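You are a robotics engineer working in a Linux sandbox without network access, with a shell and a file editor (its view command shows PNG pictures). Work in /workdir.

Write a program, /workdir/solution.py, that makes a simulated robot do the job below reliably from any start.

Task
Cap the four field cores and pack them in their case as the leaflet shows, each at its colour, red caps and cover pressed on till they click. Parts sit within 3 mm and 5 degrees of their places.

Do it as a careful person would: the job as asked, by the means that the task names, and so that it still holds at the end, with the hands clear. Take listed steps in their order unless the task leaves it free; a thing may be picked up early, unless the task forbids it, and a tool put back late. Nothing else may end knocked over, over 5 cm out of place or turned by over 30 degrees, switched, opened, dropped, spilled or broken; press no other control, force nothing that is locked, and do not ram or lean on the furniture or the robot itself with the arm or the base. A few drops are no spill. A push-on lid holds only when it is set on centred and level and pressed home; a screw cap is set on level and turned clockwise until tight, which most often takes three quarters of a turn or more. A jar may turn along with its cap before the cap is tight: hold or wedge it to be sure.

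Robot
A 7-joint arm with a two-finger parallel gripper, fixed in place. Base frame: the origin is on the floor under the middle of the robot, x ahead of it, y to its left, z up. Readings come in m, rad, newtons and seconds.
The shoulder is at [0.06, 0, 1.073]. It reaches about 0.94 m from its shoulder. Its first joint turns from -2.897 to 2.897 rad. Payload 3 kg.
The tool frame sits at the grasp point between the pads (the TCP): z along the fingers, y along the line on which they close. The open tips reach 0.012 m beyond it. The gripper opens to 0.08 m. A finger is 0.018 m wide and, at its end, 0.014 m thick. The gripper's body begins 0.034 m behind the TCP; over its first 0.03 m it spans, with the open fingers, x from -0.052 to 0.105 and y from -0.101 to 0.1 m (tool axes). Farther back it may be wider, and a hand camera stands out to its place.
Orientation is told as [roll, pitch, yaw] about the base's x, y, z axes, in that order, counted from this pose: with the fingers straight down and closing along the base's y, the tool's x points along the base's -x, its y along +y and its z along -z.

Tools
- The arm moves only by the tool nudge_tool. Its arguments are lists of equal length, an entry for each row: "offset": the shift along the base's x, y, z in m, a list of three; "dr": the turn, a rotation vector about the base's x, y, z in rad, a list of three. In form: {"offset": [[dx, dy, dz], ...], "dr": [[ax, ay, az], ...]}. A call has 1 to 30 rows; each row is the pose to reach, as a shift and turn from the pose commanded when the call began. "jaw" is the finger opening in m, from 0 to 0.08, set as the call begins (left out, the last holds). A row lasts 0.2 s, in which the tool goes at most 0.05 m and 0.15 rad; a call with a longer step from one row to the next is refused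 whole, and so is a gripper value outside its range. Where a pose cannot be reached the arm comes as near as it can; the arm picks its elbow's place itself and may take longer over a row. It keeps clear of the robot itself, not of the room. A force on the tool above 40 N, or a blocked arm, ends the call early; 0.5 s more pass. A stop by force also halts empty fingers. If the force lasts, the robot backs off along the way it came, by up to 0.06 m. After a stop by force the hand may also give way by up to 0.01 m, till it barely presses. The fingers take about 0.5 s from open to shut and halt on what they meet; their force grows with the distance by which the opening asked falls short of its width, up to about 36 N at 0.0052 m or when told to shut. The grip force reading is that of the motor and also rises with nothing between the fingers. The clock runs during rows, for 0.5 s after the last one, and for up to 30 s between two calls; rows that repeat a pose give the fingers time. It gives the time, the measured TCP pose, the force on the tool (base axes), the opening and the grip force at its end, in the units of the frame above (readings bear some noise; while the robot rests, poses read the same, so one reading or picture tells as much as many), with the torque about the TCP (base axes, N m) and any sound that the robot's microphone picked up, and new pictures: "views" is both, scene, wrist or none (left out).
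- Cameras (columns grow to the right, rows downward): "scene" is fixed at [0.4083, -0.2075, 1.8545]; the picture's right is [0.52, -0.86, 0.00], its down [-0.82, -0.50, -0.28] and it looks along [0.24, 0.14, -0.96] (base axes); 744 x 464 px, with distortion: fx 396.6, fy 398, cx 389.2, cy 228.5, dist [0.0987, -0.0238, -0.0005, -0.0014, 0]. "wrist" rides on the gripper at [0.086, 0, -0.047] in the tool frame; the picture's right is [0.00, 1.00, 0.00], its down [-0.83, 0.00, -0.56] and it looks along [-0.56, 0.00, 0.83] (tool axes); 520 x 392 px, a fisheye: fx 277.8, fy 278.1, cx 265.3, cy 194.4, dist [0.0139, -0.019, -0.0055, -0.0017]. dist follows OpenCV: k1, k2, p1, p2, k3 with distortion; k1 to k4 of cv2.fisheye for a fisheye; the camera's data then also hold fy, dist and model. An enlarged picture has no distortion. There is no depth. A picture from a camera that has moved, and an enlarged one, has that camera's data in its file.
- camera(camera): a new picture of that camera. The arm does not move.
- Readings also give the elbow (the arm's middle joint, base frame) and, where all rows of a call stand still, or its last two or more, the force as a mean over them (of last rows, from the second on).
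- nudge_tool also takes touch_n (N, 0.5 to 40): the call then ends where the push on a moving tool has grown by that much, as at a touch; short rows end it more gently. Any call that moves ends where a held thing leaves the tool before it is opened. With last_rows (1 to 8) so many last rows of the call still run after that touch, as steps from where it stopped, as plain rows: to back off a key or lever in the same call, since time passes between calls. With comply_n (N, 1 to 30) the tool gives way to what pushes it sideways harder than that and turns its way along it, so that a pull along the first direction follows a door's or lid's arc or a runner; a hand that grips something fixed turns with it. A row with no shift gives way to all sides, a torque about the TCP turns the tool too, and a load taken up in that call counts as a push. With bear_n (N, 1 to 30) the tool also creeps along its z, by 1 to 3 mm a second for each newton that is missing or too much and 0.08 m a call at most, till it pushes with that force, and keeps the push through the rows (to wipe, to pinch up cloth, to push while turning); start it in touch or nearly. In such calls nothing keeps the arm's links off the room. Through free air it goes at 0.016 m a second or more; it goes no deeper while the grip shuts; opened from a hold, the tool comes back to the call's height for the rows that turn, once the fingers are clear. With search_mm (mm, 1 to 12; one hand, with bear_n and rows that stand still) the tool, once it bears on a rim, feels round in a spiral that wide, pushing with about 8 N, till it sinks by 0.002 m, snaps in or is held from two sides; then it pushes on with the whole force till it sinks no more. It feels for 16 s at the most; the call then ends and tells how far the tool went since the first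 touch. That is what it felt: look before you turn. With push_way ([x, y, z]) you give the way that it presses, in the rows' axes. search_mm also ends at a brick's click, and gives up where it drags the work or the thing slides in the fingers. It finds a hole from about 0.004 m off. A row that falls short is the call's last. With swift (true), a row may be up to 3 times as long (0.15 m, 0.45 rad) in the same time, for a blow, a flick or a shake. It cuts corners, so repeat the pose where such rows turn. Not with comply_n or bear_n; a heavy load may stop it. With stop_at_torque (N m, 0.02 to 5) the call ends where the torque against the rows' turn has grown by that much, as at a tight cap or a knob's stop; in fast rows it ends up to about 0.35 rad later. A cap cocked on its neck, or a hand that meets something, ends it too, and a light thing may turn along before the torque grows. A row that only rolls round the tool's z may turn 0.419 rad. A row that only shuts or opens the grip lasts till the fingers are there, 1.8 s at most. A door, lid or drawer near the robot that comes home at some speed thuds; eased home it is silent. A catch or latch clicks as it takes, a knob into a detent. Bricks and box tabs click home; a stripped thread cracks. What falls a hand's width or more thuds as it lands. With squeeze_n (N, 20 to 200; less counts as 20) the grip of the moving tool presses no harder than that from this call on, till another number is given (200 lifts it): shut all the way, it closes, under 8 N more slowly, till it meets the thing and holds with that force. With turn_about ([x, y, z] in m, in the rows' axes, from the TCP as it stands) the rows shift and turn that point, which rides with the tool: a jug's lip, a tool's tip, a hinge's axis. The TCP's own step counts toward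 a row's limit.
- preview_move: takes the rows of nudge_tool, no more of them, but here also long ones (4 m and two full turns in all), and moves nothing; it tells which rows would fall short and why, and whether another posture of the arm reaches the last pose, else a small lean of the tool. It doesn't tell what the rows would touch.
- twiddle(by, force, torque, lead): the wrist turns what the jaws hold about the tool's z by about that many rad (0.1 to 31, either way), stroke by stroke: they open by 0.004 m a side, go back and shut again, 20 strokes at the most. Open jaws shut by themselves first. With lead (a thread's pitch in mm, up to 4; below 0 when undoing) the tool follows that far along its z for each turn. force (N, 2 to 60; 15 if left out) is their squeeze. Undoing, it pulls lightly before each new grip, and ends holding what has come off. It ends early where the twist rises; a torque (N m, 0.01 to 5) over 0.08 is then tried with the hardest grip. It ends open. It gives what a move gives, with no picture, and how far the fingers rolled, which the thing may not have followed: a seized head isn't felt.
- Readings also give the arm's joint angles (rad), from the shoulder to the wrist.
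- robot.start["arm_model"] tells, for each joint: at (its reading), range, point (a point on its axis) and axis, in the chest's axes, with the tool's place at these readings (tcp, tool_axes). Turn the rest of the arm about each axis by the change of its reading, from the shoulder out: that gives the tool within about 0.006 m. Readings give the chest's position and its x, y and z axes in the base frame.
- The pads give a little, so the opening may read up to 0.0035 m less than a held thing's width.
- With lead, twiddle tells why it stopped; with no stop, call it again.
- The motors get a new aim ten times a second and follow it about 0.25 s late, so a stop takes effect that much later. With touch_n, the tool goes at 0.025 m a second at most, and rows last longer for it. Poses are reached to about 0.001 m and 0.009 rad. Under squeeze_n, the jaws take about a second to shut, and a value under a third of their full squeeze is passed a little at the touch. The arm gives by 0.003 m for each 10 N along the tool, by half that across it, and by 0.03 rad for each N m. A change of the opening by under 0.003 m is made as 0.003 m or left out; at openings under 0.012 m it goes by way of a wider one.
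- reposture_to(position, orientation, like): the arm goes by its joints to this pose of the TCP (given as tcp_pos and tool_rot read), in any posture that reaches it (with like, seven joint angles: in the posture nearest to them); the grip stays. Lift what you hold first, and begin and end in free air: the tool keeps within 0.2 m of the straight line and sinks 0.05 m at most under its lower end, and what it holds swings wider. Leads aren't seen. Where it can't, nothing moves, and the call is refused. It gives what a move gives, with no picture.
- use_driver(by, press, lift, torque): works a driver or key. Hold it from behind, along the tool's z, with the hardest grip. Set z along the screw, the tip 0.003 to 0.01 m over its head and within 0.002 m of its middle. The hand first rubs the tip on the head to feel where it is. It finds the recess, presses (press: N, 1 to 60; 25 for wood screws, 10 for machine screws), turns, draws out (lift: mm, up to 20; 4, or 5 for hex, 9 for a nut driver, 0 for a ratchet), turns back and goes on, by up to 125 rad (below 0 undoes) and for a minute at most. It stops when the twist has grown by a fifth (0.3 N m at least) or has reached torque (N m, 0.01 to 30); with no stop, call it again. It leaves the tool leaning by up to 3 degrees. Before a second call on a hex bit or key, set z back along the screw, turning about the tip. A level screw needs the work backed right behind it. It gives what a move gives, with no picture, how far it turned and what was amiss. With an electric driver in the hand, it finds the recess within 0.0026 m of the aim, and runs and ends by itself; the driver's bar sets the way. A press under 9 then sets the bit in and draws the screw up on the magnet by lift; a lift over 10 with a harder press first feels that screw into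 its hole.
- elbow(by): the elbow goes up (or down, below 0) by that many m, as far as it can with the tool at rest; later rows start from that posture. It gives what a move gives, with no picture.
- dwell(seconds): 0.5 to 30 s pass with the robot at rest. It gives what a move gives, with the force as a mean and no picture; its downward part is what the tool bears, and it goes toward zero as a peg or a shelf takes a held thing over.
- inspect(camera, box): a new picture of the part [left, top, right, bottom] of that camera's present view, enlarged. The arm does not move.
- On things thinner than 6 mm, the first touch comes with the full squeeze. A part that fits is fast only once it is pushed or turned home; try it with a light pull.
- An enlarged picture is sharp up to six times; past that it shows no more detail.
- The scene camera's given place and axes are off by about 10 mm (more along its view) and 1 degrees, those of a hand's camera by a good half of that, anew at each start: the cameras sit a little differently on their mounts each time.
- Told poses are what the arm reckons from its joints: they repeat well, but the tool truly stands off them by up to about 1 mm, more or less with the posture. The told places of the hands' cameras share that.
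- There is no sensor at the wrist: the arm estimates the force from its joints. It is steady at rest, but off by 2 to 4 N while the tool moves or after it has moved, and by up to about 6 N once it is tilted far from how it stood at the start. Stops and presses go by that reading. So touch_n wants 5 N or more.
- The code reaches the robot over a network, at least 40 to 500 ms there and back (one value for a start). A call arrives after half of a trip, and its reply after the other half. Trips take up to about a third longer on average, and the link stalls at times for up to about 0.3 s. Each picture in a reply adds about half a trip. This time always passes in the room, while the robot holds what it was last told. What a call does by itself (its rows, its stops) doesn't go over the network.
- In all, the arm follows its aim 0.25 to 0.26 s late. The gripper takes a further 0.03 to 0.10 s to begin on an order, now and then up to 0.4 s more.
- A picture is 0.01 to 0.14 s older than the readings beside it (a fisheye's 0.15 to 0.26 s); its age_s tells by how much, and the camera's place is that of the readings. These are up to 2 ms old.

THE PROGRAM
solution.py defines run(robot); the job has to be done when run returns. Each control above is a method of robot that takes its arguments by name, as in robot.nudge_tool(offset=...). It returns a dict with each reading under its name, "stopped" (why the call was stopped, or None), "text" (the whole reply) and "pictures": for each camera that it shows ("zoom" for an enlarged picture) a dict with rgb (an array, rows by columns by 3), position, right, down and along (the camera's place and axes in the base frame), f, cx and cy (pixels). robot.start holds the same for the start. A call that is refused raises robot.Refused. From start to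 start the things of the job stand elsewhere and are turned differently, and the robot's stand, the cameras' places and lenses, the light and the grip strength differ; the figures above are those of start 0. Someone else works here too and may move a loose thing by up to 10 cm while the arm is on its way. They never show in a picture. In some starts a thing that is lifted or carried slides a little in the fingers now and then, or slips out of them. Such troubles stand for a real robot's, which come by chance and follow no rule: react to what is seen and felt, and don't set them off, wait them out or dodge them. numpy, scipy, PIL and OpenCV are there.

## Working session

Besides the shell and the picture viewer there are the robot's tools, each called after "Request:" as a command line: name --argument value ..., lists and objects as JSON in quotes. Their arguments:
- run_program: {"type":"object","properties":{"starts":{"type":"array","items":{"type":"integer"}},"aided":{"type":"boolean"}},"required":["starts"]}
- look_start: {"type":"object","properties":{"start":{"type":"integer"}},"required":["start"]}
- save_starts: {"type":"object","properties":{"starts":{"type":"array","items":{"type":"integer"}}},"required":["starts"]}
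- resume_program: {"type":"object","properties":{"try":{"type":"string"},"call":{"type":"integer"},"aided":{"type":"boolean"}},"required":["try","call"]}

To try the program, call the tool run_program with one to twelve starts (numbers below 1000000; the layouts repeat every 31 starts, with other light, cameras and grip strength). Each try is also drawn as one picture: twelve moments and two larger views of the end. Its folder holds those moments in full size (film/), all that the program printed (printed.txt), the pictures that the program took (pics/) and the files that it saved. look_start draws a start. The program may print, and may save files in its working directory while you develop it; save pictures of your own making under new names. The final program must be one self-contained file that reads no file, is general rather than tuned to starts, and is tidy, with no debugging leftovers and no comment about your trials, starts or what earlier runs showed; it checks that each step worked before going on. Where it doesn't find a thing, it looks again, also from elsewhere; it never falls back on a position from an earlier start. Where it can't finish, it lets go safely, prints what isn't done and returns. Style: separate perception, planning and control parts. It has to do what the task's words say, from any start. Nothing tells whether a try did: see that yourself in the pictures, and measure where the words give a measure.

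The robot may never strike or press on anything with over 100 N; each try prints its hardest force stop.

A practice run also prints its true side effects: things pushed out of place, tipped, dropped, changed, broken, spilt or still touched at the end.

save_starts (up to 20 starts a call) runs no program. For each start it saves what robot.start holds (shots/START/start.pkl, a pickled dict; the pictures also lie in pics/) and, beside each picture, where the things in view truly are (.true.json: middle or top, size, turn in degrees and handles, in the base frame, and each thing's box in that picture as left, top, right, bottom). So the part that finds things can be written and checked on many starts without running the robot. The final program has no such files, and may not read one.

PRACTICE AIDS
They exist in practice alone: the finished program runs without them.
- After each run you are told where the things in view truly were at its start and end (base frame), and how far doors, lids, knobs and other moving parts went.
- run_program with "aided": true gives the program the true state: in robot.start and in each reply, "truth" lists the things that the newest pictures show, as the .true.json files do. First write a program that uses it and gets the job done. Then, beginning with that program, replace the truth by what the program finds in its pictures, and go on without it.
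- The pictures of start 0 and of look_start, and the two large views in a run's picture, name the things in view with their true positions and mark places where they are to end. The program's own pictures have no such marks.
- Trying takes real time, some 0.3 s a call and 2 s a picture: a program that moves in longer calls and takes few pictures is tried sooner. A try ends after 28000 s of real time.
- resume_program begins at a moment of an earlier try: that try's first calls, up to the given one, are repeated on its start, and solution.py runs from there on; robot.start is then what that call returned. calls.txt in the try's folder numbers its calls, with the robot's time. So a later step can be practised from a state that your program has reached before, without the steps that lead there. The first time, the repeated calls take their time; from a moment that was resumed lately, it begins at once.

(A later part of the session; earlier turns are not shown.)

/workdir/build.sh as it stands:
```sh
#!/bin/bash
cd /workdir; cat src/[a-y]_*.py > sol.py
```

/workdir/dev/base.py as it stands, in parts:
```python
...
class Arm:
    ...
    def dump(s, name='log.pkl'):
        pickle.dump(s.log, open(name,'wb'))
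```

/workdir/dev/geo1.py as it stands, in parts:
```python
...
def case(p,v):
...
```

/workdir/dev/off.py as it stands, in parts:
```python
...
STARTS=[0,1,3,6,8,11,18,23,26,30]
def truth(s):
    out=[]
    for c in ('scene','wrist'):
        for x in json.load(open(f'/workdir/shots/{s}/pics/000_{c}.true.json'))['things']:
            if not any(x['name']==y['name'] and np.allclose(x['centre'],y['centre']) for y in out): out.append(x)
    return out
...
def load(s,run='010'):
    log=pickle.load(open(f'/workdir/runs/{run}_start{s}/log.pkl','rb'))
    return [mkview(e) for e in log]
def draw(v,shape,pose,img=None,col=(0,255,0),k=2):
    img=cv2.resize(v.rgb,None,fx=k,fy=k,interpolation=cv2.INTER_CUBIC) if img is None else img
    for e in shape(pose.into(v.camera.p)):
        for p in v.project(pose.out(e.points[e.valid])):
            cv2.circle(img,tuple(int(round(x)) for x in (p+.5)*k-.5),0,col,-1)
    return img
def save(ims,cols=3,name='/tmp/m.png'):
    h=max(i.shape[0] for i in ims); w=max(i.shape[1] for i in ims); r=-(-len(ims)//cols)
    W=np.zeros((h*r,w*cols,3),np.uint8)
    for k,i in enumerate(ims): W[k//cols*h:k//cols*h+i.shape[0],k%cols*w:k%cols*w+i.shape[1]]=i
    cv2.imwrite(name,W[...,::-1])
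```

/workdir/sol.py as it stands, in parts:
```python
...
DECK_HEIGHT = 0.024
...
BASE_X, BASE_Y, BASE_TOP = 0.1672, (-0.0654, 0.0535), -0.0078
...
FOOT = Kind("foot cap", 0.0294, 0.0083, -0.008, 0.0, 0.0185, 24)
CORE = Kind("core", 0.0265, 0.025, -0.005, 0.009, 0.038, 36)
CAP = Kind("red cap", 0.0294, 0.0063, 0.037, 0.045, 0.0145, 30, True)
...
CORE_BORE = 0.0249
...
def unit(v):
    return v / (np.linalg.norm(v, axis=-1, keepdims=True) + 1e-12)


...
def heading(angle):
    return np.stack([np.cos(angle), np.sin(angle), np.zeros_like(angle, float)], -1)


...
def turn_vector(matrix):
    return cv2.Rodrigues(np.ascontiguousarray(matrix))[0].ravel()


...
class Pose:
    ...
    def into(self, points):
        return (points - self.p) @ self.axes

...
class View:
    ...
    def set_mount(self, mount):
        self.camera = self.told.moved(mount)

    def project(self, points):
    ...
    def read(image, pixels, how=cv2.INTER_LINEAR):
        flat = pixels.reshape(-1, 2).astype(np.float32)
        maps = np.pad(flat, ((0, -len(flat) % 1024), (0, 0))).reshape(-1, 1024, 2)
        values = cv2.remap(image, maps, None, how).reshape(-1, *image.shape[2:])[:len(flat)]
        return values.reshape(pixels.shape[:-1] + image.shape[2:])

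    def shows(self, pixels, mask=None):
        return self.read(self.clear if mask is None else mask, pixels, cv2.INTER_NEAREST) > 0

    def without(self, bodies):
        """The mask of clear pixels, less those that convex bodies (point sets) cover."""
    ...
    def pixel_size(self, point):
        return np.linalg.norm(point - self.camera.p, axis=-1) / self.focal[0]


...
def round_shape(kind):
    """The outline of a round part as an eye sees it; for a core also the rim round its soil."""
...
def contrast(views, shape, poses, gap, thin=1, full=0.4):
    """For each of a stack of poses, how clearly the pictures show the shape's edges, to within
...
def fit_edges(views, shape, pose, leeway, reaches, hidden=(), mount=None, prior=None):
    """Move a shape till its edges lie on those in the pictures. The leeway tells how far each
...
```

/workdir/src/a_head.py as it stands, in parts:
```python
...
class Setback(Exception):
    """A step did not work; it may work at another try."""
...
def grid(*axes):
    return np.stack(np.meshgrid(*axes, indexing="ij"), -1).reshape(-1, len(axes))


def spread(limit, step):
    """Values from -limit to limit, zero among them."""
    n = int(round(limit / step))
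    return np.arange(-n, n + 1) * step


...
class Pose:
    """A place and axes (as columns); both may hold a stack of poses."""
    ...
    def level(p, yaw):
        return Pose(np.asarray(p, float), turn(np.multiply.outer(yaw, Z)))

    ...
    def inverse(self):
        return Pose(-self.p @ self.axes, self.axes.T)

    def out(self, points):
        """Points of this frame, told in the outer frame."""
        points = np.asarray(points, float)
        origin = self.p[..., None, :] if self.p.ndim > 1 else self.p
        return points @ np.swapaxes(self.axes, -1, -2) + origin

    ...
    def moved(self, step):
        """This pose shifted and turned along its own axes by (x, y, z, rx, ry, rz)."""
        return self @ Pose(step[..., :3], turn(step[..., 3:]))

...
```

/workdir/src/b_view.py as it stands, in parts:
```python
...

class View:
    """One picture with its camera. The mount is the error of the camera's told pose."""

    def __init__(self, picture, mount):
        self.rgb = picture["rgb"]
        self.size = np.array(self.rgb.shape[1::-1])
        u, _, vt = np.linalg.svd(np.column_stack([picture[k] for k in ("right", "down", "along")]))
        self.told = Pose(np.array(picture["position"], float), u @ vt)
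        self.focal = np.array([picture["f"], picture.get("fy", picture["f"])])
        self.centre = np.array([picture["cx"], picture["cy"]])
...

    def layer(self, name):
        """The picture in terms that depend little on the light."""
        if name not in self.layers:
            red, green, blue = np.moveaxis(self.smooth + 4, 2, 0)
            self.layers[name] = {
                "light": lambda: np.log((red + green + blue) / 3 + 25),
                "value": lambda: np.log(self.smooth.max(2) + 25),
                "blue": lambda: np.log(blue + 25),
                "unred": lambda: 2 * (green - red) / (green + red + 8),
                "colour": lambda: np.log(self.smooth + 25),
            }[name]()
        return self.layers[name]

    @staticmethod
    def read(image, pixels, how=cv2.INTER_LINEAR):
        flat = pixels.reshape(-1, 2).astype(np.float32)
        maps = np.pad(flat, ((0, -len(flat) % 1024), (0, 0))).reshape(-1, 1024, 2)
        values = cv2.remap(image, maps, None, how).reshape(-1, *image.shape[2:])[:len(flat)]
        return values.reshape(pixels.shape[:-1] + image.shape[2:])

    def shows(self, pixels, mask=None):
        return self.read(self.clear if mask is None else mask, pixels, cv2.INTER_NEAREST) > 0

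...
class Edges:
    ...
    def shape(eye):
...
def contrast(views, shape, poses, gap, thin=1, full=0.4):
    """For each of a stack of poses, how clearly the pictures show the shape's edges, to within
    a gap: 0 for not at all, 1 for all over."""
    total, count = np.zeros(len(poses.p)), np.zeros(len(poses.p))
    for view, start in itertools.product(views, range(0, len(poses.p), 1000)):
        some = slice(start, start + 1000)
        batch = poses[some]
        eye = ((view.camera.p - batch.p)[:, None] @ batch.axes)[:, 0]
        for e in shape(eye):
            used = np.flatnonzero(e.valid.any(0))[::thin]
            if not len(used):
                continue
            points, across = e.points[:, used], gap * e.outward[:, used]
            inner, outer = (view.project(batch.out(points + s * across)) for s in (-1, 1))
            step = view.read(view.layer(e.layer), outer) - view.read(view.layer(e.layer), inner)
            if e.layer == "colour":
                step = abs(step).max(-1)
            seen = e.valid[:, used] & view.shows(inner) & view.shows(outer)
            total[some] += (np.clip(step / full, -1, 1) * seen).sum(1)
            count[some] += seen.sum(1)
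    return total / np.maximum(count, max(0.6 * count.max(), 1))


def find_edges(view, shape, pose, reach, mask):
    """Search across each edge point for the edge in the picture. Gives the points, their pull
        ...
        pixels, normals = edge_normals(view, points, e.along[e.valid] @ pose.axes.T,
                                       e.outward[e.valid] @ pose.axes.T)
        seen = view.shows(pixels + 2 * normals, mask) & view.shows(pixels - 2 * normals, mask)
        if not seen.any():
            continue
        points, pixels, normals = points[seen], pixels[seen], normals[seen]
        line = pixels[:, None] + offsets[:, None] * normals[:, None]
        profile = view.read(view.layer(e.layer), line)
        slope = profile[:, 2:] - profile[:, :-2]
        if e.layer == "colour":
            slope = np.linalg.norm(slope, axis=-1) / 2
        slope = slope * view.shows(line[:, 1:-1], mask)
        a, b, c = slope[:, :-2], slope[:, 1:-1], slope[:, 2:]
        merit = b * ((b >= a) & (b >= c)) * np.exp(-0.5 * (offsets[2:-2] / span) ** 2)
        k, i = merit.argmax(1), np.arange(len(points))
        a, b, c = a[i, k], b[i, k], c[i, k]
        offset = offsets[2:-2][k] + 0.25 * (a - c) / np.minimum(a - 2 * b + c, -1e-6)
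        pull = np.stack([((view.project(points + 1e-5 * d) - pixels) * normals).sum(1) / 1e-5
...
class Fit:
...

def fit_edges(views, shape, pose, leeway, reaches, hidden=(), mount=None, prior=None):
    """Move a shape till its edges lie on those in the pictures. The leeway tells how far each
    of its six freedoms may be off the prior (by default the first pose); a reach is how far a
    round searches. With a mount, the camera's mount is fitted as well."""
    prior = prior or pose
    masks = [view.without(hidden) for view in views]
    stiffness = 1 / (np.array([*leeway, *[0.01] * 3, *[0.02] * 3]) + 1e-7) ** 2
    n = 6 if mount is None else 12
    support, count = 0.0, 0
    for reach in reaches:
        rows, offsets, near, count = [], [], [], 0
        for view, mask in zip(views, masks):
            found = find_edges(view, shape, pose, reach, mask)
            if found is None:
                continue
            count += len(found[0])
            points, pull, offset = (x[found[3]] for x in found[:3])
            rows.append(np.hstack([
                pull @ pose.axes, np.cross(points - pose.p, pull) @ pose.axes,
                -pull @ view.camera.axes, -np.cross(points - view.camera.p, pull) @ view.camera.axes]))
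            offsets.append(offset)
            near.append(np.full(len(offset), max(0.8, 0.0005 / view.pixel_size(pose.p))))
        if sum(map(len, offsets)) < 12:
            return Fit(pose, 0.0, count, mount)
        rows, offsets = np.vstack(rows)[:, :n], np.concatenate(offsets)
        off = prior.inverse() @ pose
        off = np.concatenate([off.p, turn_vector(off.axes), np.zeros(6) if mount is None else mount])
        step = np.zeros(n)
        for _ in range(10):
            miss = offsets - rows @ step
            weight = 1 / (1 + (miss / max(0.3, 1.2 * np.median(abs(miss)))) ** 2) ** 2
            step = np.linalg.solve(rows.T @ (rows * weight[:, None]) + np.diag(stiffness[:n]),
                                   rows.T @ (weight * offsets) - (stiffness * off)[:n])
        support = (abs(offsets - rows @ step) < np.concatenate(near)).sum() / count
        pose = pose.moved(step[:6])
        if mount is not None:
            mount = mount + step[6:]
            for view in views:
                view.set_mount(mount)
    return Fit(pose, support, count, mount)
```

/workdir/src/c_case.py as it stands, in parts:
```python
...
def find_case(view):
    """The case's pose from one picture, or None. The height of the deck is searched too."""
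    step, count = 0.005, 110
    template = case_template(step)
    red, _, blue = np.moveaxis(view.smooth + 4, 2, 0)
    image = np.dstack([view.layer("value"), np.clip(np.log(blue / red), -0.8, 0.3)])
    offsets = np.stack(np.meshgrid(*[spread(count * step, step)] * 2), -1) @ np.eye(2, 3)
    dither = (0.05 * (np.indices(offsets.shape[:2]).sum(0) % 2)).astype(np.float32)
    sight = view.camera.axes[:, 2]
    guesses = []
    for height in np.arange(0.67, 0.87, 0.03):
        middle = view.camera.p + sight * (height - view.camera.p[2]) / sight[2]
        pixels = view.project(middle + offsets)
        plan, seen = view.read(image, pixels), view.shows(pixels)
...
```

View /tmp/m.png

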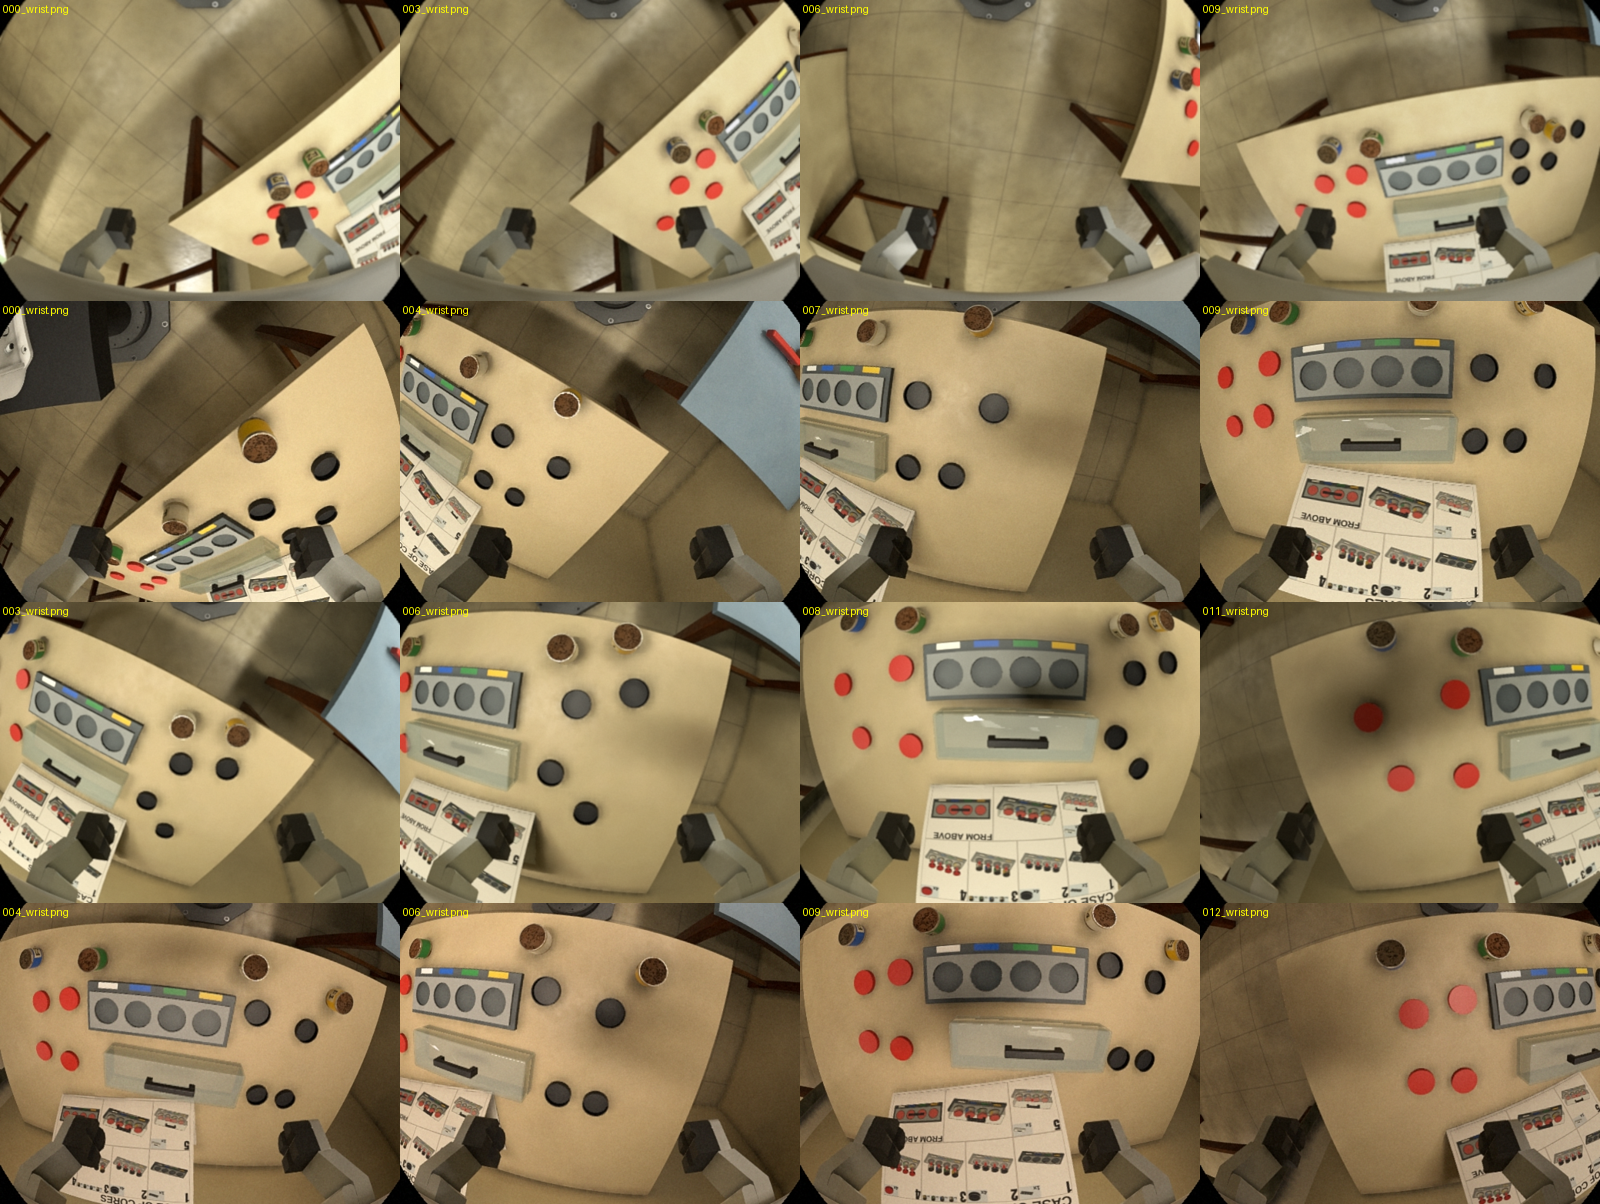

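```bash
cd /workdir && cat >> src/c_case.py <<'EOF'
def fit_near(view, shape, pose, limits, step, leeway, hidden=()):
    """Find a shape within limits (along its own x, y, z) of a pose."""
    shifts = grid(*[spread(limit, step) for limit in limits], [0], [0], [0])
    poses = pose.moved(shifts)
    first = poses[contrast([view], shape, poses, 0.7 * step, thin=2).argmax()]
    reaches = np.geomspace(1.2 * step, 0.0015, 6)
    return fit_edges([view], shape, first, leeway, reaches, hidden)


def calibrate(views, case):
    """The case's pose and the camera's mount, from pictures of the case from several sides."""
    fits = [fit_near(view, case_shape, case, (0.025, 0.025, 0.025), 0.005, (0.03,) * 6) for view in views]
    good = [(view, fit) for view, fit in zip(views, fits) if fit.support > 0.6 and fit.count > 150]
    if len(good) < 4:
        raise Setback("the case shows in too few pictures")
    marks = grid((-0.1, 0.1), (-0.04, 0.04), [0])

    def misses(x):
        seen = [view.told.moved(x[:6]) @ view.camera.inverse() @ fit.pose for view, fit in good]
        true = Pose.level(case.p + x[6:9], case.yaw + x[9])
        return np.concatenate([(pose.out(marks) - true.out(marks)).ravel() for pose in seen] + [0.05 * x])

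    x = least_squares(misses, np.zeros(10), loss="soft_l1", f_scale=0.002).x
    for view in views:
        view.set_mount(x[:6])
    fit = fit_edges(views, case_shape, Pose.level(case.p + x[6:9], case.yaw + x[9]),
                    (0.02, 0.02, 0.02, 0, 0, 0.05), (0.004, 0.003, 0.002, 0.002, 0.0015), mount=x[:6])
    if fit.support < 0.65:
        raise Setback("the pictures of the case disagree")
    return fit


EOF
sed -i 's/^from scipy.optimize import .*/from scipy.optimize import least_squares, linear_sum_assignment/' src/a_head.py
./build.sh; cat > dev/t2.py <<'EOF'
from off import *
res={}
for s in STARTS:
    V=load(s); V=V[-15:]
    t0=time.time()
    c=find_case(V[1])
    fish=V[3::2]; zoom=V[4::2]
    for name,vs in (('fish',fish+V[:3]),('few',[fish[0],fish[2],fish[3],fish[5],V[1]])):
        for v in V: v.set_mount(np.zeros(6))
        f=calibrate(vs,c)
        print(s,name,f.pose.out([0,-.006,0]),round(np.degrees(f.pose.yaw),2),(f.mount*1000).round(1),round(f.support,2),f.count,round(time.time()-t0,1))
        if name=='fish': res[s]=(f.pose,f.mount)
pickle.dump(res,open('/workdir/dev/cal.pkl','wb'))
EOF
cd dev && python3 t2.py
```

```text
0 fish [ 0.6491 -0.0182  0.7636] -90.05 [ 5.   3.   5.8 -1.3  2.9  2. ] 0.86 3056 3.7
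0 few [ 0.6491 -0.0182  0.7643] -90.09 [4.9 3.9 5.5 1.3 3.1 3. ] 0.84 1645 4.6
1 fish [0.439  0.3367 0.7634] -45.24 [ 1.6 -4.8 -3.8 -2.3  2.  -7.2] 0.91 3078 3.1
1 few [0.4389 0.3366 0.7657] -45.23 [ 1.5 -4.  -6.3 -2.2  2.6 -7. ] 0.93 1676 4.0
3 fish [0.4723 0.4449 0.7644] -44.92 [-2.  -3.4  0.9  2.2 -5.5  4.7] 0.93 3067 3.0
3 few [0.4722 0.4449 0.7659] -44.97 [-2.1 -2.9 -0.1  2.6 -5.4  6.3] 0.93 1665 4.1
6 fish [0.4727 0.4456 0.7642] -44.9 [-2.4 -5.9  5.  -3.5 -2.6 -1.3] 0.91 3077 3.1
6 few [0.4728 0.4457 0.7645] -45.01 [-3.1 -5.8  5.2 -2.8 -0.6  0.8] 0.92 1666 4.0
8 fish [0.437  0.3381 0.7633] -45.06 [ 6.   3.2 13.6  2.2  4.2 -5.3] 0.91 3051 3.3
8 few [0.437  0.3382 0.7643] -45.17 [ 6.   3.6 12.8  2.8  3.9 -3.4] 0.92 1643 4.3
11 fish [0.5792 0.3387 0.7639] -45.02 [ 2.3  0.5 16.8 -3.6  0.5  2.3] 0.94 2948 3.3
11 few [0.5792 0.3387 0.7646] -45.04 [ 1.9  0.9 16.3 -2.8  2.1  3.1] 0.93 1605 4.2
18 fish [0.3666 0.4098 0.765 ] -45.03 [ 2.8  1.2  5.2 -2.9  3.1  1. ] 0.93 3065 3.2
18 few [0.3666 0.4097 0.766 ] -45.04 [ 2.7  1.8  4.9 -2.   3.1  1. ] 0.93 1654 4.0
23 fish [0.5446 0.4454 0.7636] -44.9 [ -0.4   0.7 -12.   -1.3   1.    3.2] 0.86 3102 3.2
23 few [0.5447 0.4453 0.766 ] -45.01 [  0.2   1.6 -13.7  -0.8  -1.3   4.9] 0.84 1692 4.0
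26 fish [0.5786 0.4098 0.7635] -45.04 [-4.8  0.7  0.1  9.2 13.5 -2.9] 0.93 3076 3.2
26 few [0.5786 0.4097 0.7647] -44.97 [-5.1  1.5 -0.6 10.8 14.8 -3.5] 0.92 1670 4.0
30 fish [0.5427 0.4451 0.7631] -45.03 [ -6.4  -7.7   9.3 -15.3  -3.6  -0.1] 0.9 3084 3.1
30 few [0.5427 0.445  0.7649] -45.2 [ -6.3  -7.2   8.  -15.7  -4.2   3.6] 0.91 1669 4.0
```

```bash
cd /workdir && cat > src/d_parts.py <<'EOF'
# ======================================================================================
# Perception: the loose parts
# ======================================================================================

def plan_view(view, layer, height, mask, step, limit=0.55):
    """A picture laid onto a level plane: the plane's points, the layer there and what shows."""
    middle = view.camera.p + 0.1 * view.camera.axes[:, 2] * (X + Y)
    points = np.stack(np.meshgrid(*[spread(limit, step)] * 2), -1) @ np.eye(2, 3) + [*middle[:2], height]
    pixels = view.project(points)
    return points, view.read(view.layer(layer), pixels), view.shows(pixels, mask)


def darker_within(plan, seen, inner, outer):
    """At each place, by how much an inner patch is darker than an outer one."""
    seen = seen.astype(np.float32)
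    means, enough = [], True
    for patch in (inner, outer):
        kernel = (patch / patch.sum()).astype(np.float32)
        share = cv2.filter2D(seen, -1, kernel)
        means.append(cv2.filter2D(plan * seen, -1, kernel) / (share + 1e-6))
        enough = enough & (share > 0.7)
    return (means[1] - means[0]) * enough


def peaks(score, least, apart, most):
    """The places of the highest peaks of a score."""
    at = np.argwhere((score == maximum_filter(score, apart)) & (score > least))
    return [tuple(i) for i in at[np.argsort(-score[tuple(at.T)])[:most]]]


def face_of(view, kind, pose, mask):
    """The colours on the middle of a round part's upper face."""
    points = grid(spread(0.02, 0.002), spread(0.02, 0.002), [kind.half - (0.004 if kind is CORE else 0)])
    pixels = view.project(pose.out(points[np.hypot(*points.T[:2]) < 0.017]))
    return view.read(view.smooth, pixels)[view.shows(pixels, mask)] + 4


def find_round(view, kind, table, hidden):
    mask, step = view.without(hidden), 0.004
    layer, radius = {FOOT: ("light", kind.radius), CAP: ("unred", kind.radius), CORE: ("blue", CORE_BORE)}[kind]
    points, plan, seen = plan_view(view, layer, table + 2 * kind.half, mask, step)
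    r = np.hypot(*np.meshgrid(*[spread(0.04, step)] * 2)) - radius
    score = darker_within(plan, seen, (r < -0.002) & (r > -0.014), (r > 0.001) & (r < 0.008))
    return [fit_near(view, round_shape(kind), Pose(points[at] - kind.half * Z), (0.008, 0.008, 0), 0.002,
                     (0.01, 0.01, 0, 0, 0, 0), hidden) for at in peaks(score, 0.2, 9, 14)]


EOF
./build.sh; cat > dev/t3.py <<'EOF'
from off import *
cal=pickle.load(open('/workdir/dev/cal.pkl','rb'))
NM={'foot cap':FOOT,'field core':CORE,'top cap':CAP}
rows=[]
for s in STARTS:
    V=load(s)[-15:]; case,mount=cal[s]; table=case.p[2]-DECK_HEIGHT
    T=[(NM[x['name']],np.array(x['centre'])) for x in truth(s) if x['name'] in NM]
    hidden=[case.out(grid((-BASE_X,BASE_X),BASE_Y,(-DECK_HEIGHT,BASE_TOP))),case.out(grid((-.157,.157),(-.043,.043),(0,)))]
    t0=time.time()
    for i,v in enumerate(V):
        if v.model is None: continue
        v.set_mount(mount)
        for kind in (FOOT,CORE,CAP):
            for f in find_round(v,kind,table,hidden):
                d,k=min(((np.linalg.norm((p-f.pose.p)[:2]),k) for k,p in T),key=lambda x:x[0])
                face=face_of(v,kind,f.pose,v.clear)
                if len(face)<20: continue
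                m=np.median(face,0); L=np.log(face.sum(1)+30)
                c=contrast([v],round_shape(kind),f.pose.moved(np.zeros((1,6))),.002)[0]
                tex=np.median(abs(L-np.median(L)))
                rows.append(dict(s=s,i=i,kind=kind.name,true=k.name if d<.03 else None,d=d,sup=f.support,n=f.count,c=c,m=m,tex=tex,dist=np.linalg.norm(v.camera.p-f.pose.p),h=v.camera.p[2]-table,p=f.pose.p,loc=case.into(f.pose.p)))
    print(s,time.time()-t0)
pickle.dump(rows,open('/workdir/dev/rows.pkl','wb'))
EOF
cd dev && python3 t3.py && cat > t4.py <<'EOF'
from off import *
rows=pickle.load(open('/workdir/dev/rows.pkl','rb'))
q=lambda x:np.percentile(x,[0,2,10,50,90,98,100]).round(3)
for kind in ('foot cap','field core','red cap'):
    for tr in ('foot cap','field core','red cap',None):
        R=[r for r in rows if r['kind']==kind and r['true']==tr and r['dist']<.55]
        if not R: continue
        print(kind,'<-',tr,len(R))
        if tr==kind: print('   d  ',q([r['d']*1000 for r in R]))
        print('   sup',q([r['sup'] for r in R]),' c',q([r['c'] for r in R]))
        print('   r/g',q([r['m'][0]/r['m'][1] for r in R]),' tex',q([r['tex'] for r in R]))
EOF
python3 t4.py
```

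```text
0 10.668708086013794
1 10.757813215255737Traceback (most recent call last):
  File "/workdir/dev/t3.py", line 14, in <module>
    for f in find_round(v,kind,table,hidden):
             ~~~~~~~~~~^^^^^^^^^^^^^^^^^^^^^
  File "/workdir/sol.py", line 636, in find_round
    return [fit_near(view, round_shape(kind), Pose(points[at] - kind.half * Z), (0.008, 0.008, 0), 0.002,
            ~~~~~~~~^^^^^^^^^^^^^^^^^^^^^^^^^^^^^^^^^^^^^^^^^^^^^^^^^^^^^^^^^^^^^^^^^^^^^^^^^^^^^^^^^^^^^
                     (0.01, 0.01, 0, 0, 0, 0), hidden) for at in peaks(score, 0.2, 9, 14)]
                     ^^^^^^^^^^^^^^^^^^^^^^^^^^^^^^^^^
  File "/workdir/sol.py", line 567, in fit_near
    return fit_edges([view], shape, first, leeway, reaches, hidden)
  File "/workdir/sol.py", line 481, in fit_edges
    found = find_edges(view, shape, pose, reach, mask)
  File "/workdir/sol.py", line 440, in find_edges
    seen = view.shows(pixels + 2 * normals, mask) & view.shows(pixels - 2 * normals, mask)
           ~~~~~~~~~~^^^^^^^^^^^^^^^^^^^^^^^^^^^^
  File "/workdir/sol.py", line 250, in shows
    return self.read(self.clear if mask is None else mask, pixels, cv2.INTER_NEAREST) > 0
           ~~~~~~~~~^^^^^^^^^^^^^^^^^^^^^^^^^^^^^^^^^^^^^^^^^^^^^^^^^^^^^^^^^^^^^^^^^
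  File "/workdir/sol.py", line 246, in read
    values = cv2.remap(image, maps, None, how).reshape(-1, *image.shape[2:])[:len(flat)]
             ~~~~~~~~~^^^^^^^^^^^^^^^^^^^^^^^^
cv2.error: OpenCV(4.12.0) /io/opencv/modules/imgproc/src/imgwarp.cpp:1703: error: (-215:Assertion failed) !_map1.empty() in function 'remap'
python3.13: can't open file '/workdir/dev/t4.py': [Errno 2] No such file or directory
```

```bash
cd /workdir && sed -i 's/maps = np.pad(flat, ((0, -len(flat) % 1024), (0, 0)))/maps = np.pad(flat, ((0, 1024 - len(flat) % 1024), (0, 0)))/' src/b_view.py && ./build.sh && cd dev && cat > t4.py <<'EOF'
from off import *
rows=pickle.load(open('/workdir/dev/rows.pkl','rb'))
q=lambda x:np.percentile(x,[0,2,10,50,90,98,100]).round(2)
for kind in ('foot cap','field core','red cap'):
    for tr in ('foot cap','field core','red cap',None):
        R=[r for r in rows if r['kind']==kind and r['true']==tr and r['dist']<.55]
        if not R: continue
        print(kind,'<-',tr,len(R))
        if tr==kind: print('   d  ',q([r['d']*1000 for r in R]))
        print('   sup',q([r['sup'] for r in R]),' c',q([r['c'] for r in R]))
        print('   r/g',q([r['m'][0]/r['m'][1] for r in R]),' tex',q([r['tex']*10 for r in R]))
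EOF
python3 t3.py >/dev/null && python3 t4.py
```

```text
foot cap <- foot cap 221
   d   [ 0.32  0.53  1.    2.64  8.4  21.28 28.39]
   sup [0.   0.08 0.43 0.55 0.67 0.77 0.91]  c [0.12 0.23 0.65 0.93 1.   1.   1.  ]
   r/g [1.   1.01 1.02 1.05 1.12 1.16 1.64]  tex [0.09 0.19 0.27 0.66 3.02 4.54 8.27]
foot cap <- red cap 88
   sup [0.   0.13 0.42 0.53 0.64 0.71 0.75]  c [0.13 0.2  0.29 0.39 0.53 0.57 0.59]
   r/g [1.38 2.05 2.6  3.18 3.78 4.05 4.19]  tex [0.02 0.03 0.05 0.08 0.15 0.39 0.84]
foot cap <- None 383
   sup [0.   0.   0.12 0.25 0.46 0.59 0.68]  c [0.   0.06 0.11 0.26 0.48 0.63 0.72]
   r/g [0.96 0.99 1.03 1.12 1.56 1.87 3.15]  tex [0.06 0.12 0.29 0.9  2.28 3.8  7.31]
red cap <- red cap 180
   d   [ 0.05  0.29  0.57  1.79  4.07 20.94 28.68]
   sup [0.   0.   0.48 0.59 0.79 1.   1.  ]  c [0.11 0.15 0.64 0.93 1.   1.   1.  ]
   r/g [1.29 1.87 2.5  3.09 3.75 4.02 4.21]  tex [0.02 0.03 0.05 0.09 0.2  0.4  1.1 ]
red cap <- None 108
   sup [0.   0.02 0.19 0.28 0.54 0.66 0.86]  c [0.03 0.07 0.17 0.28 0.44 0.56 0.57]
   r/g [1.13 1.2  1.38 1.58 1.83 1.93 1.99]  tex [0.25 0.28 0.44 0.81 2.33 3.1  4.25]
```

```bash
cd /workdir/dev && cat > t5.py <<'EOF'
from off import *
cal=pickle.load(open('/workdir/dev/cal.pkl','rb'))
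NM={'foot cap':FOOT,'field core':CORE,'top cap':CAP}
s=6
V=load(s)[-15:]; case,mount=cal[s]; table=case.p[2]-DECK_HEIGHT
T=[(NM[x['name']],np.array(x['centre'])) for x in truth(s) if x['name'] in NM]
ims=[]
for i in (0,2,4,6,8,10):
    v=V[i]; v.set_mount(mount); img=None; K=4
    for k,p in T:
        pose=Pose(np.array([p[0],p[1],table+k.half]))
        px=v.project(pose.p)
        if not v.shows(px[None])[0] or min(px)<40 or (v.size-px).min()<40: continue
        f=fit_edges([v],round_shape(k),pose,(.01,.01,0,0,0,0),(.003,.002,.0015))
        img=draw(v,round_shape(k),pose,None,k=K)
        r=int(.045/v.pixel_size(pose.p)*K); c=(px*K).astype(int)
        crop=cv2.getRectSubPix(img,(2*r,2*r),tuple(map(float,c)))
        crop=cv2.resize(crop,(300,300),interpolation=cv2.INTER_AREA)
        cv2.putText(crop,f'{f.support:.2f} {f.count} {1000*np.linalg.norm(f.pose.p-pose.p):.1f}',(2,14),0,.5,(255,255,255))
        ims.append(crop)
save(ims[:24],6)
EOF
python3 t5.py
```

```text
(no output)
```

View /tmp/m.png

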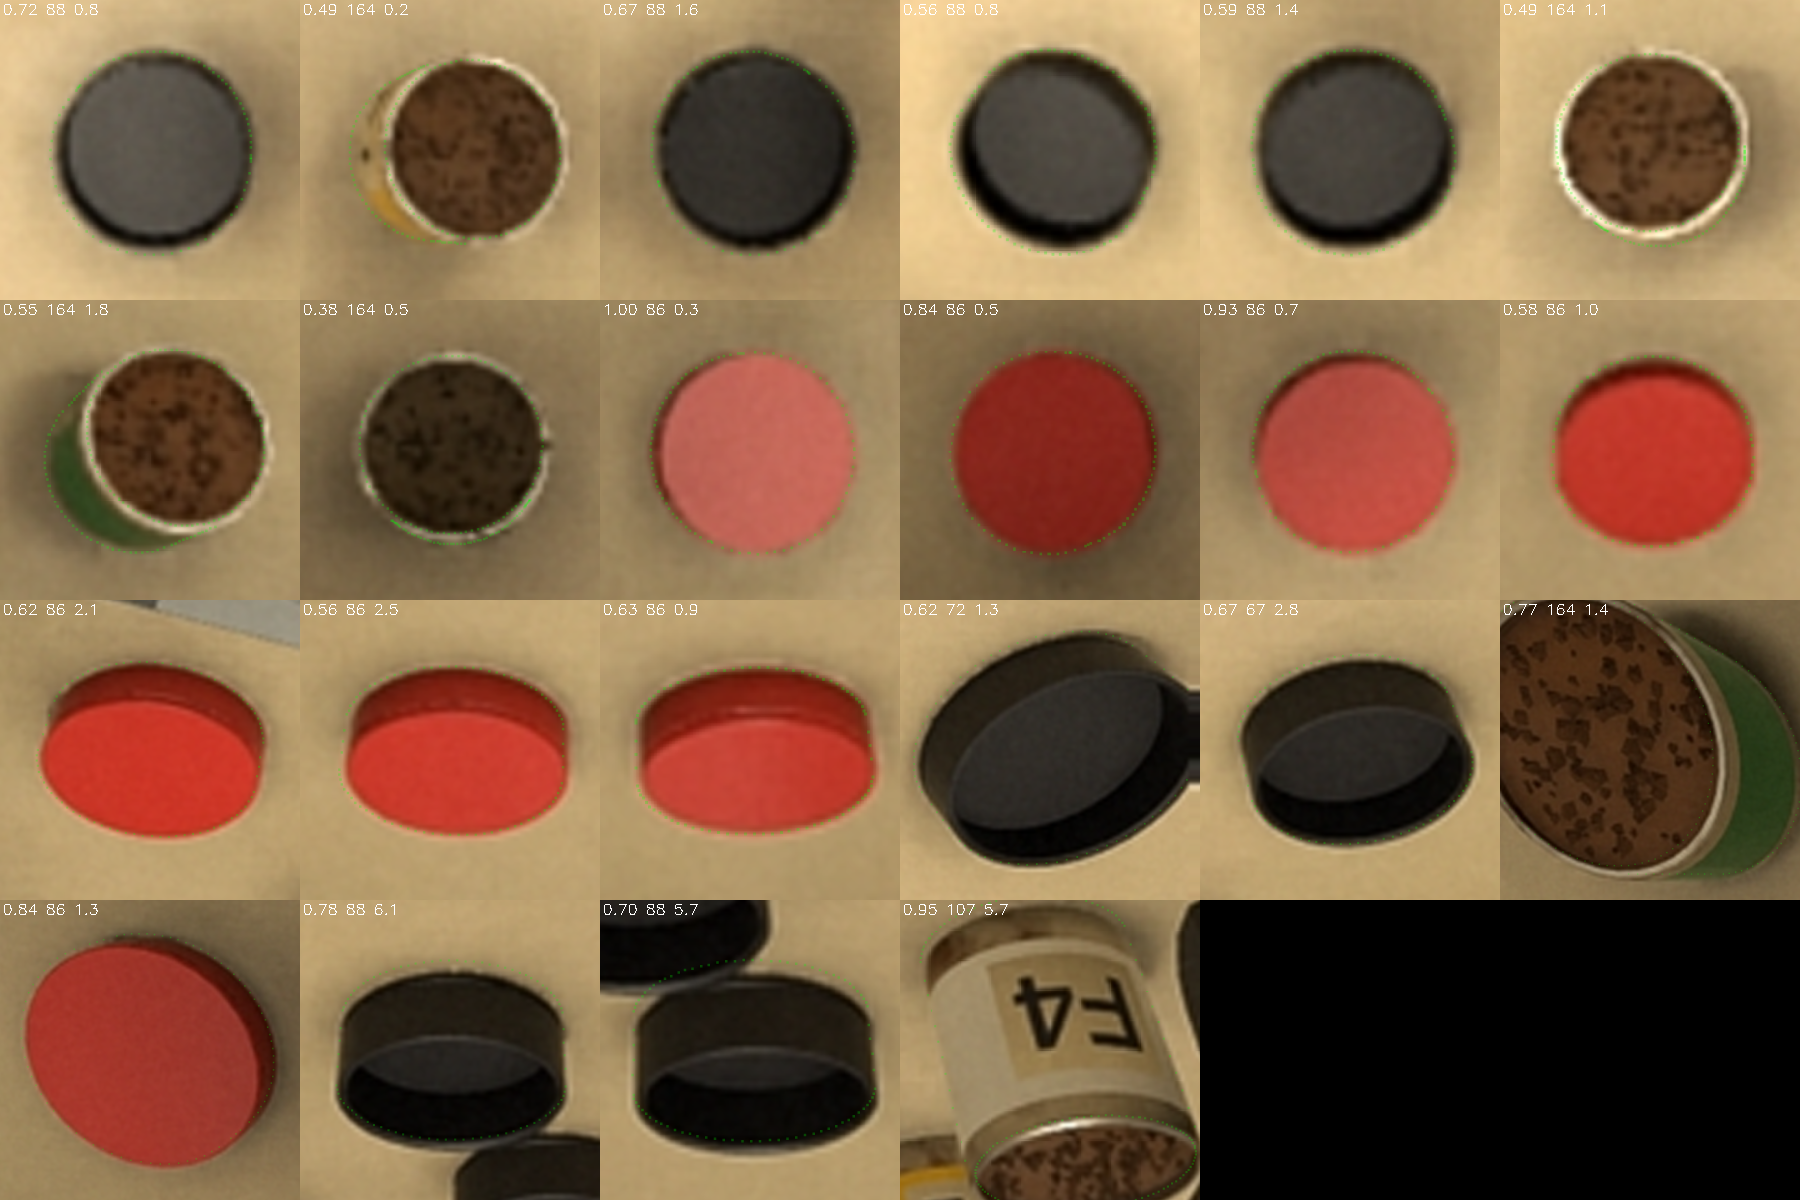

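```bash
cd /workdir && python3 - <<'EOF'
import re
p='src/b_view.py'; s=open(p).read()
old=s[s.index('    def layer(self, name):'):s.index('    @staticmethod\n    def read')]
new='''    def layer(self, name):
        """A mix of the colour channels, raised a little so that ratios of it are steady."""
        if name not in self.layers:
            mixed = self.smooth if name == "colour" else self.smooth @ np.float32(LAYERS[name])
            self.layers[name] = np.maximum(mixed, 0) + 25
        return self.layers[name]

'''
s=s.replace(old,new)
s=s.replace('''class View:
''','''LAYERS = {"light": (1 / 3, 1 / 3, 1 / 3), "blue": (0, 0, 1), "unred": (-0.45, 1.45, 0)}


class View:
''')
s=s.replace('''            step = view.read(view.layer(e.layer), outer) - view.read(view.layer(e.layer), inner)
''','''            inside, outside = (view.read(view.layer(e.layer), x) for x in (inner, outer))
            step = 2 * (outside - inside) / (outside + inside + 1)
''')
s=s.replace('''        slope = profile[:, 2:] - profile[:, :-2]
''','''        slope = (profile[:, 2:] - profile[:, :-2]) / (profile.mean(1, keepdims=True) + 1)
''')
old=s[s.index('def fit_edges('):]
new='''def fit_edges(views, shape, pose, leeway, reaches, hidden=(), mount=None, prior=None):
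    """Move a shape till its edges lie on those in the pictures. The leeway tells how far each
    of its six freedoms may be off the prior (by default the first pose); a reach is how far a
    round searches. Blur may swell the shape. With a mount, the camera's mount is fitted too."""
    prior = prior or pose
    masks = [view.without(hidden) for view in views]
    stiffness = 1 / (np.array([*leeway, SWELL, *[0.01] * 3, *[0.02] * 3]) + 1e-7) ** 2
    n = 7 if mount is None else 13
    support, count = 0.0, 0
    for reach in reaches:
        rows, offsets, near, count = [], [], [], 0
        for view, mask in zip(views, masks):
            found = find_edges(view, shape, pose, reach, mask)
            if found is None:
                continue
            count += len(found[0])
            points, pull, offset = (x[found[3]] for x in found[:3])
            camera = view.camera
            rows.append(np.hstack([
                pull @ pose.axes, np.cross(points - pose.p, pull) @ pose.axes, np.ones((len(pull), 1)),
                -pull @ camera.axes, -np.cross(points - camera.p, pull) @ camera.axes]))
            offsets.append(offset)
            near.append(np.full(len(offset), max(0.8, 0.0005 / view.pixel_size(pose.p))))
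        if sum(map(len, offsets)) < 12:
            return Fit(pose, 0.0, count, mount)
        rows, offsets = np.vstack(rows)[:, :n], np.concatenate(offsets)
        off = prior.inverse() @ pose
        off = np.concatenate([off.p, turn_vector(off.axes), [0], np.zeros(6) if mount is None else mount])
        step = np.zeros(n)
        for _ in range(10):
            miss = offsets - rows @ step
            weight = 1 / (1 + (miss / max(0.6, 2 * np.median(abs(miss)))) ** 2) ** 2
            step = np.linalg.solve(rows.T @ (rows * weight[:, None]) + np.diag(stiffness[:n]),
                                   rows.T @ (weight * offsets) - (stiffness * off)[:n])
        support = (abs(offsets - rows @ step) < np.concatenate(near)).sum() / count
        pose = pose.moved(step[:6])
        if mount is not None:
            mount = mount + step[7:]
            for view in views:
                view.set_mount(mount)
    f = Fit(pose, support, count, mount); f.swell = step[6]
    return f


'''
s=s.replace(old,new).replace('LAYERS = {','SWELL = 0.3\nLAYERS = {')
open(p,'w').write(s)
p='src/c_case.py'; s=open(p).read()
s=s.replace('view.layer("value")','np.log(view.smooth.max(2) + 25)')
open(p,'w').write(s)
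p='src/d_parts.py'; s=open(p).read()
s=s.replace('return (means[1] - means[0]) * enough','return np.log(np.maximum(means[1], 1) / np.maximum(means[0], 1)) * enough')
open(p,'w').write(s)
EOF
./build.sh; cd dev; sed -i "s/for name,vs in ((.*/for name,vs in (('fish',fish+V[:3]),):/; s/f.count,round/f.count,round(f.swell,2),round/" t2.py; python3 t2.py; sed -i "s/sup=f.support,/sup=f.support,sw=getattr(f,'swell',0),/" t3.py; sed -i "s/'field core'/'core'/g; s/\[r\['d'\]\*1000 for r in R\]))/[r['d']*1000 for r in R]),'swell',q([r['sw'] for r in R]))/" t4.py; python3 t3.py > /dev/null; python3 t4.py
```

```text
0 fish [ 0.649  -0.0182  0.7635] -90.0 [ 5.   2.8  5.6 -1.9  2.9  2.2] 0.89 3055 -0.07 3.3
1 fish [0.4389 0.3367 0.7646] -45.22 [ 1.6 -4.5 -5.3 -2.6  2.1 -7.1] 0.93 3080 0.04 3.1
3 fish [0.4723 0.4449 0.765 ] -44.88 [-2.1 -3.3  0.4  1.9 -5.2  4.9] 0.94 3067 0.0 2.9
6 fish [0.4727 0.4456 0.7646] -44.91 [-2.5 -5.9  4.7 -3.9 -2.3 -1.1] 0.92 3077 0.03 3.0
8 fish [0.437  0.3382 0.764 ] -45.02 [ 6.   3.4 12.9  2.4  4.2 -5.4] 0.92 3051 0.02 3.1
11 fish [0.5793 0.3387 0.7637] -45.01 [ 2.3  0.2 17.  -4.4  0.6  2.2] 0.94 2948 0.03 3.2
18 fish [0.3666 0.4098 0.7652] -45.02 [ 2.7  1.3  5.2 -2.6  3.3  1. ] 0.94 3063 0.02 3.1
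23 fish [0.5447 0.4454 0.7647] -44.98 [ -0.2   0.9 -13.   -1.9   0.3   4.5] 0.92 3103 -0.06 3.1
26 fish [0.5785 0.4099 0.764 ] -45.0 [-4.8  0.8 -0.3  9.  13.5 -2.9] 0.93 3076 0.02 3.1
30 fish [0.5426 0.4451 0.7642] -44.98 [ -6.3  -7.2   8.4 -14.8  -3.9  -0.1] 0.93 3081 -0.0 3.1
foot cap <- foot cap 218
   d   [ 0.02  0.12  0.47  1.23  3.85 18.55 22.58] swell [-0.69 -0.66 -0.47 -0.33 -0.21  0.08  0.36]
   sup [0.   0.23 0.97 1.   1.   1.   1.  ]  c [0.07 0.3  0.81 1.   1.   1.   1.  ]
   r/g [1.01 1.01 1.02 1.05 1.12 1.14 1.44]  tex [0.09 0.17 0.25 0.55 2.22 4.13 6.2 ]
foot cap <- core 146
   sup [0.16 0.17 0.32 0.48 0.66 0.76 0.9 ]  c [0.13 0.15 0.21 0.48 0.63 0.97 0.99]
   r/g [0.52 0.55 0.65 1.43 1.59 1.67 1.77]  tex [0.07 0.11 0.26 0.63 1.29 2.05 2.92]
foot cap <- red cap 76
   sup [0.26 0.3  0.51 0.61 0.83 0.99 1.  ]  c [0.21 0.24 0.29 0.39 0.55 0.63 0.64]
   r/g [1.4  2.06 2.6  3.09 3.72 3.95 4.14]  tex [0.02 0.03 0.05 0.08 0.15 0.39 0.83]
foot cap <- None 419
   sup [0.   0.   0.14 0.28 0.47 0.63 0.75]  c [-0.04  0.07  0.12  0.27  0.48  0.63  0.74]
   r/g [0.97 0.99 1.04 1.14 1.57 1.9  3.11]  tex [0.03 0.12 0.25 0.84 2.34 3.38 4.16]
core <- foot cap 63
   sup [0.26 0.28 0.38 0.4  0.48 0.6  0.7 ]  c [0.32 0.34 0.39 0.42 0.51 0.73 0.77]
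   r/g [1.   1.01 1.02 1.05 1.12 1.16 1.24]  tex [0.17 0.19 0.24 0.31 0.46 1.5  2.64]
core <- core 159
   d   [ 0.17  0.24  0.5   1.2   4.49 26.86 29.57] swell [-0.9  -0.64 -0.53 -0.15  0.04  0.14  0.39]
   sup [0.21 0.34 0.7  0.85 0.93 0.97 1.  ]  c [0.27 0.35 0.66 0.81 0.91 0.96 0.97]
   r/g [0.9  1.18 1.29 1.47 1.59 1.67 1.76]  tex [0.38 0.45 0.5  0.67 1.07 1.67 2.57]
core <- red cap 34
   sup [0.3  0.3  0.33 0.42 0.54 0.68 0.72]  c [0.34 0.35 0.37 0.48 0.59 0.67 0.69]
   r/g [2.34 2.47 2.77 3.1  3.51 3.85 4.  ]  tex [0.09 0.09 0.09 0.16 1.28 1.86 2.39]
core <- None 697
   sup [0.11 0.15 0.2  0.34 0.43 0.49 0.54]  c [0.06 0.17 0.23 0.35 0.47 0.54 0.63]
   r/g [0.52 0.59 1.03 1.14 3.05 3.72 4.13]  tex [0.05 0.08 0.16 0.68 2.09 3.76 7.35]
red cap <- foot cap 220
   sup [0.   0.22 0.83 1.   1.   1.   1.  ]  c [0.14 0.24 0.77 1.   1.   1.   1.  ]
   r/g [1.   1.01 1.02 1.05 1.12 1.14 1.21]  tex [0.09 0.16 0.23 0.45 1.43 3.61 5.  ]
red cap <- core 89
   sup [0.34 0.39 0.42 0.52 0.81 0.91 1.  ]  c [0.16 0.17 0.37 0.54 0.76 1.   1.  ]
   r/g [0.61 0.65 1.28 1.48 1.6  1.67 1.75]  tex [0.07 0.18 0.42 0.61 0.97 1.19 1.92]
red cap <- red cap 177
   d   [ 0.07  0.19  0.42  1.25  2.91 15.36 19.59] swell [-0.41 -0.38 -0.29 -0.19 -0.04  0.28  0.32]
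   sup [0.08 0.23 0.96 1.   1.   1.   1.  ]  c [0.28 0.32 0.82 1.   1.   1.   1.  ]
   r/g [1.36 1.87 2.5  3.09 3.74 4.01 4.21]  tex [0.02 0.03 0.05 0.09 0.21 0.37 0.81]
red cap <- None 401
   sup [0.   0.   0.21 0.33 0.52 0.81 0.96]  c [0.08 0.12 0.2  0.34 0.56 0.67 0.78]
   r/g [0.96 1.   1.05 1.19 1.69 2.   3.11]  tex [ 0.03  0.13  0.25  0.79  2.41  3.81 11.  ]
```

```bash
cd /workdir/dev && cat > t6.py <<'EOF'
from off import *
cal=pickle.load(open('/workdir/dev/cal.pkl','rb'))
ims=[]
for s in STARTS:
    V=load(s)[-15:]; case,mount=cal[s]; table=case.p[2]-DECK_HEIGHT
    for v in V: v.set_mount(mount)
    for x in truth(s):
        if x['name']!='field core': continue
        pose=Pose.level([*x['centre'][:2],table+.025],np.radians(x['yaw']))
        a=np.radians(np.arange(-180,180,1.0))-np.pi/2; h=np.arange(25,-25.1,-.5)/1000
        n=heading(a)@pose.axes.T
        best=np.zeros((len(h),len(a))); img=np.zeros((len(h),len(a),3),np.uint8)
        for v in V:
            f=fit_edges([v],round_shape(CORE),pose,(.01,.01,0,0,0,0),(.003,.002,.0015))
            if f.support<.7 or f.count<110: continue
            P=f.pose.p+CORE.radius*n+h[:,None,None]*Z
            px=v.project(P); q=(unit(v.camera.p-P)*n).sum(-1); w=q/v.pixel_size(P)*(q>.25)*v.shows(px)
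            m=w>best; best[m]=w[m]; img[m]=v.read(v.rgb,px)[m]
        img[:4,180]=255; ims.append(np.pad(img,((2,2),(2,2),(0,0))))
save(ims,4)
EOF
python3 t6.py
```

```text
(no output)
```

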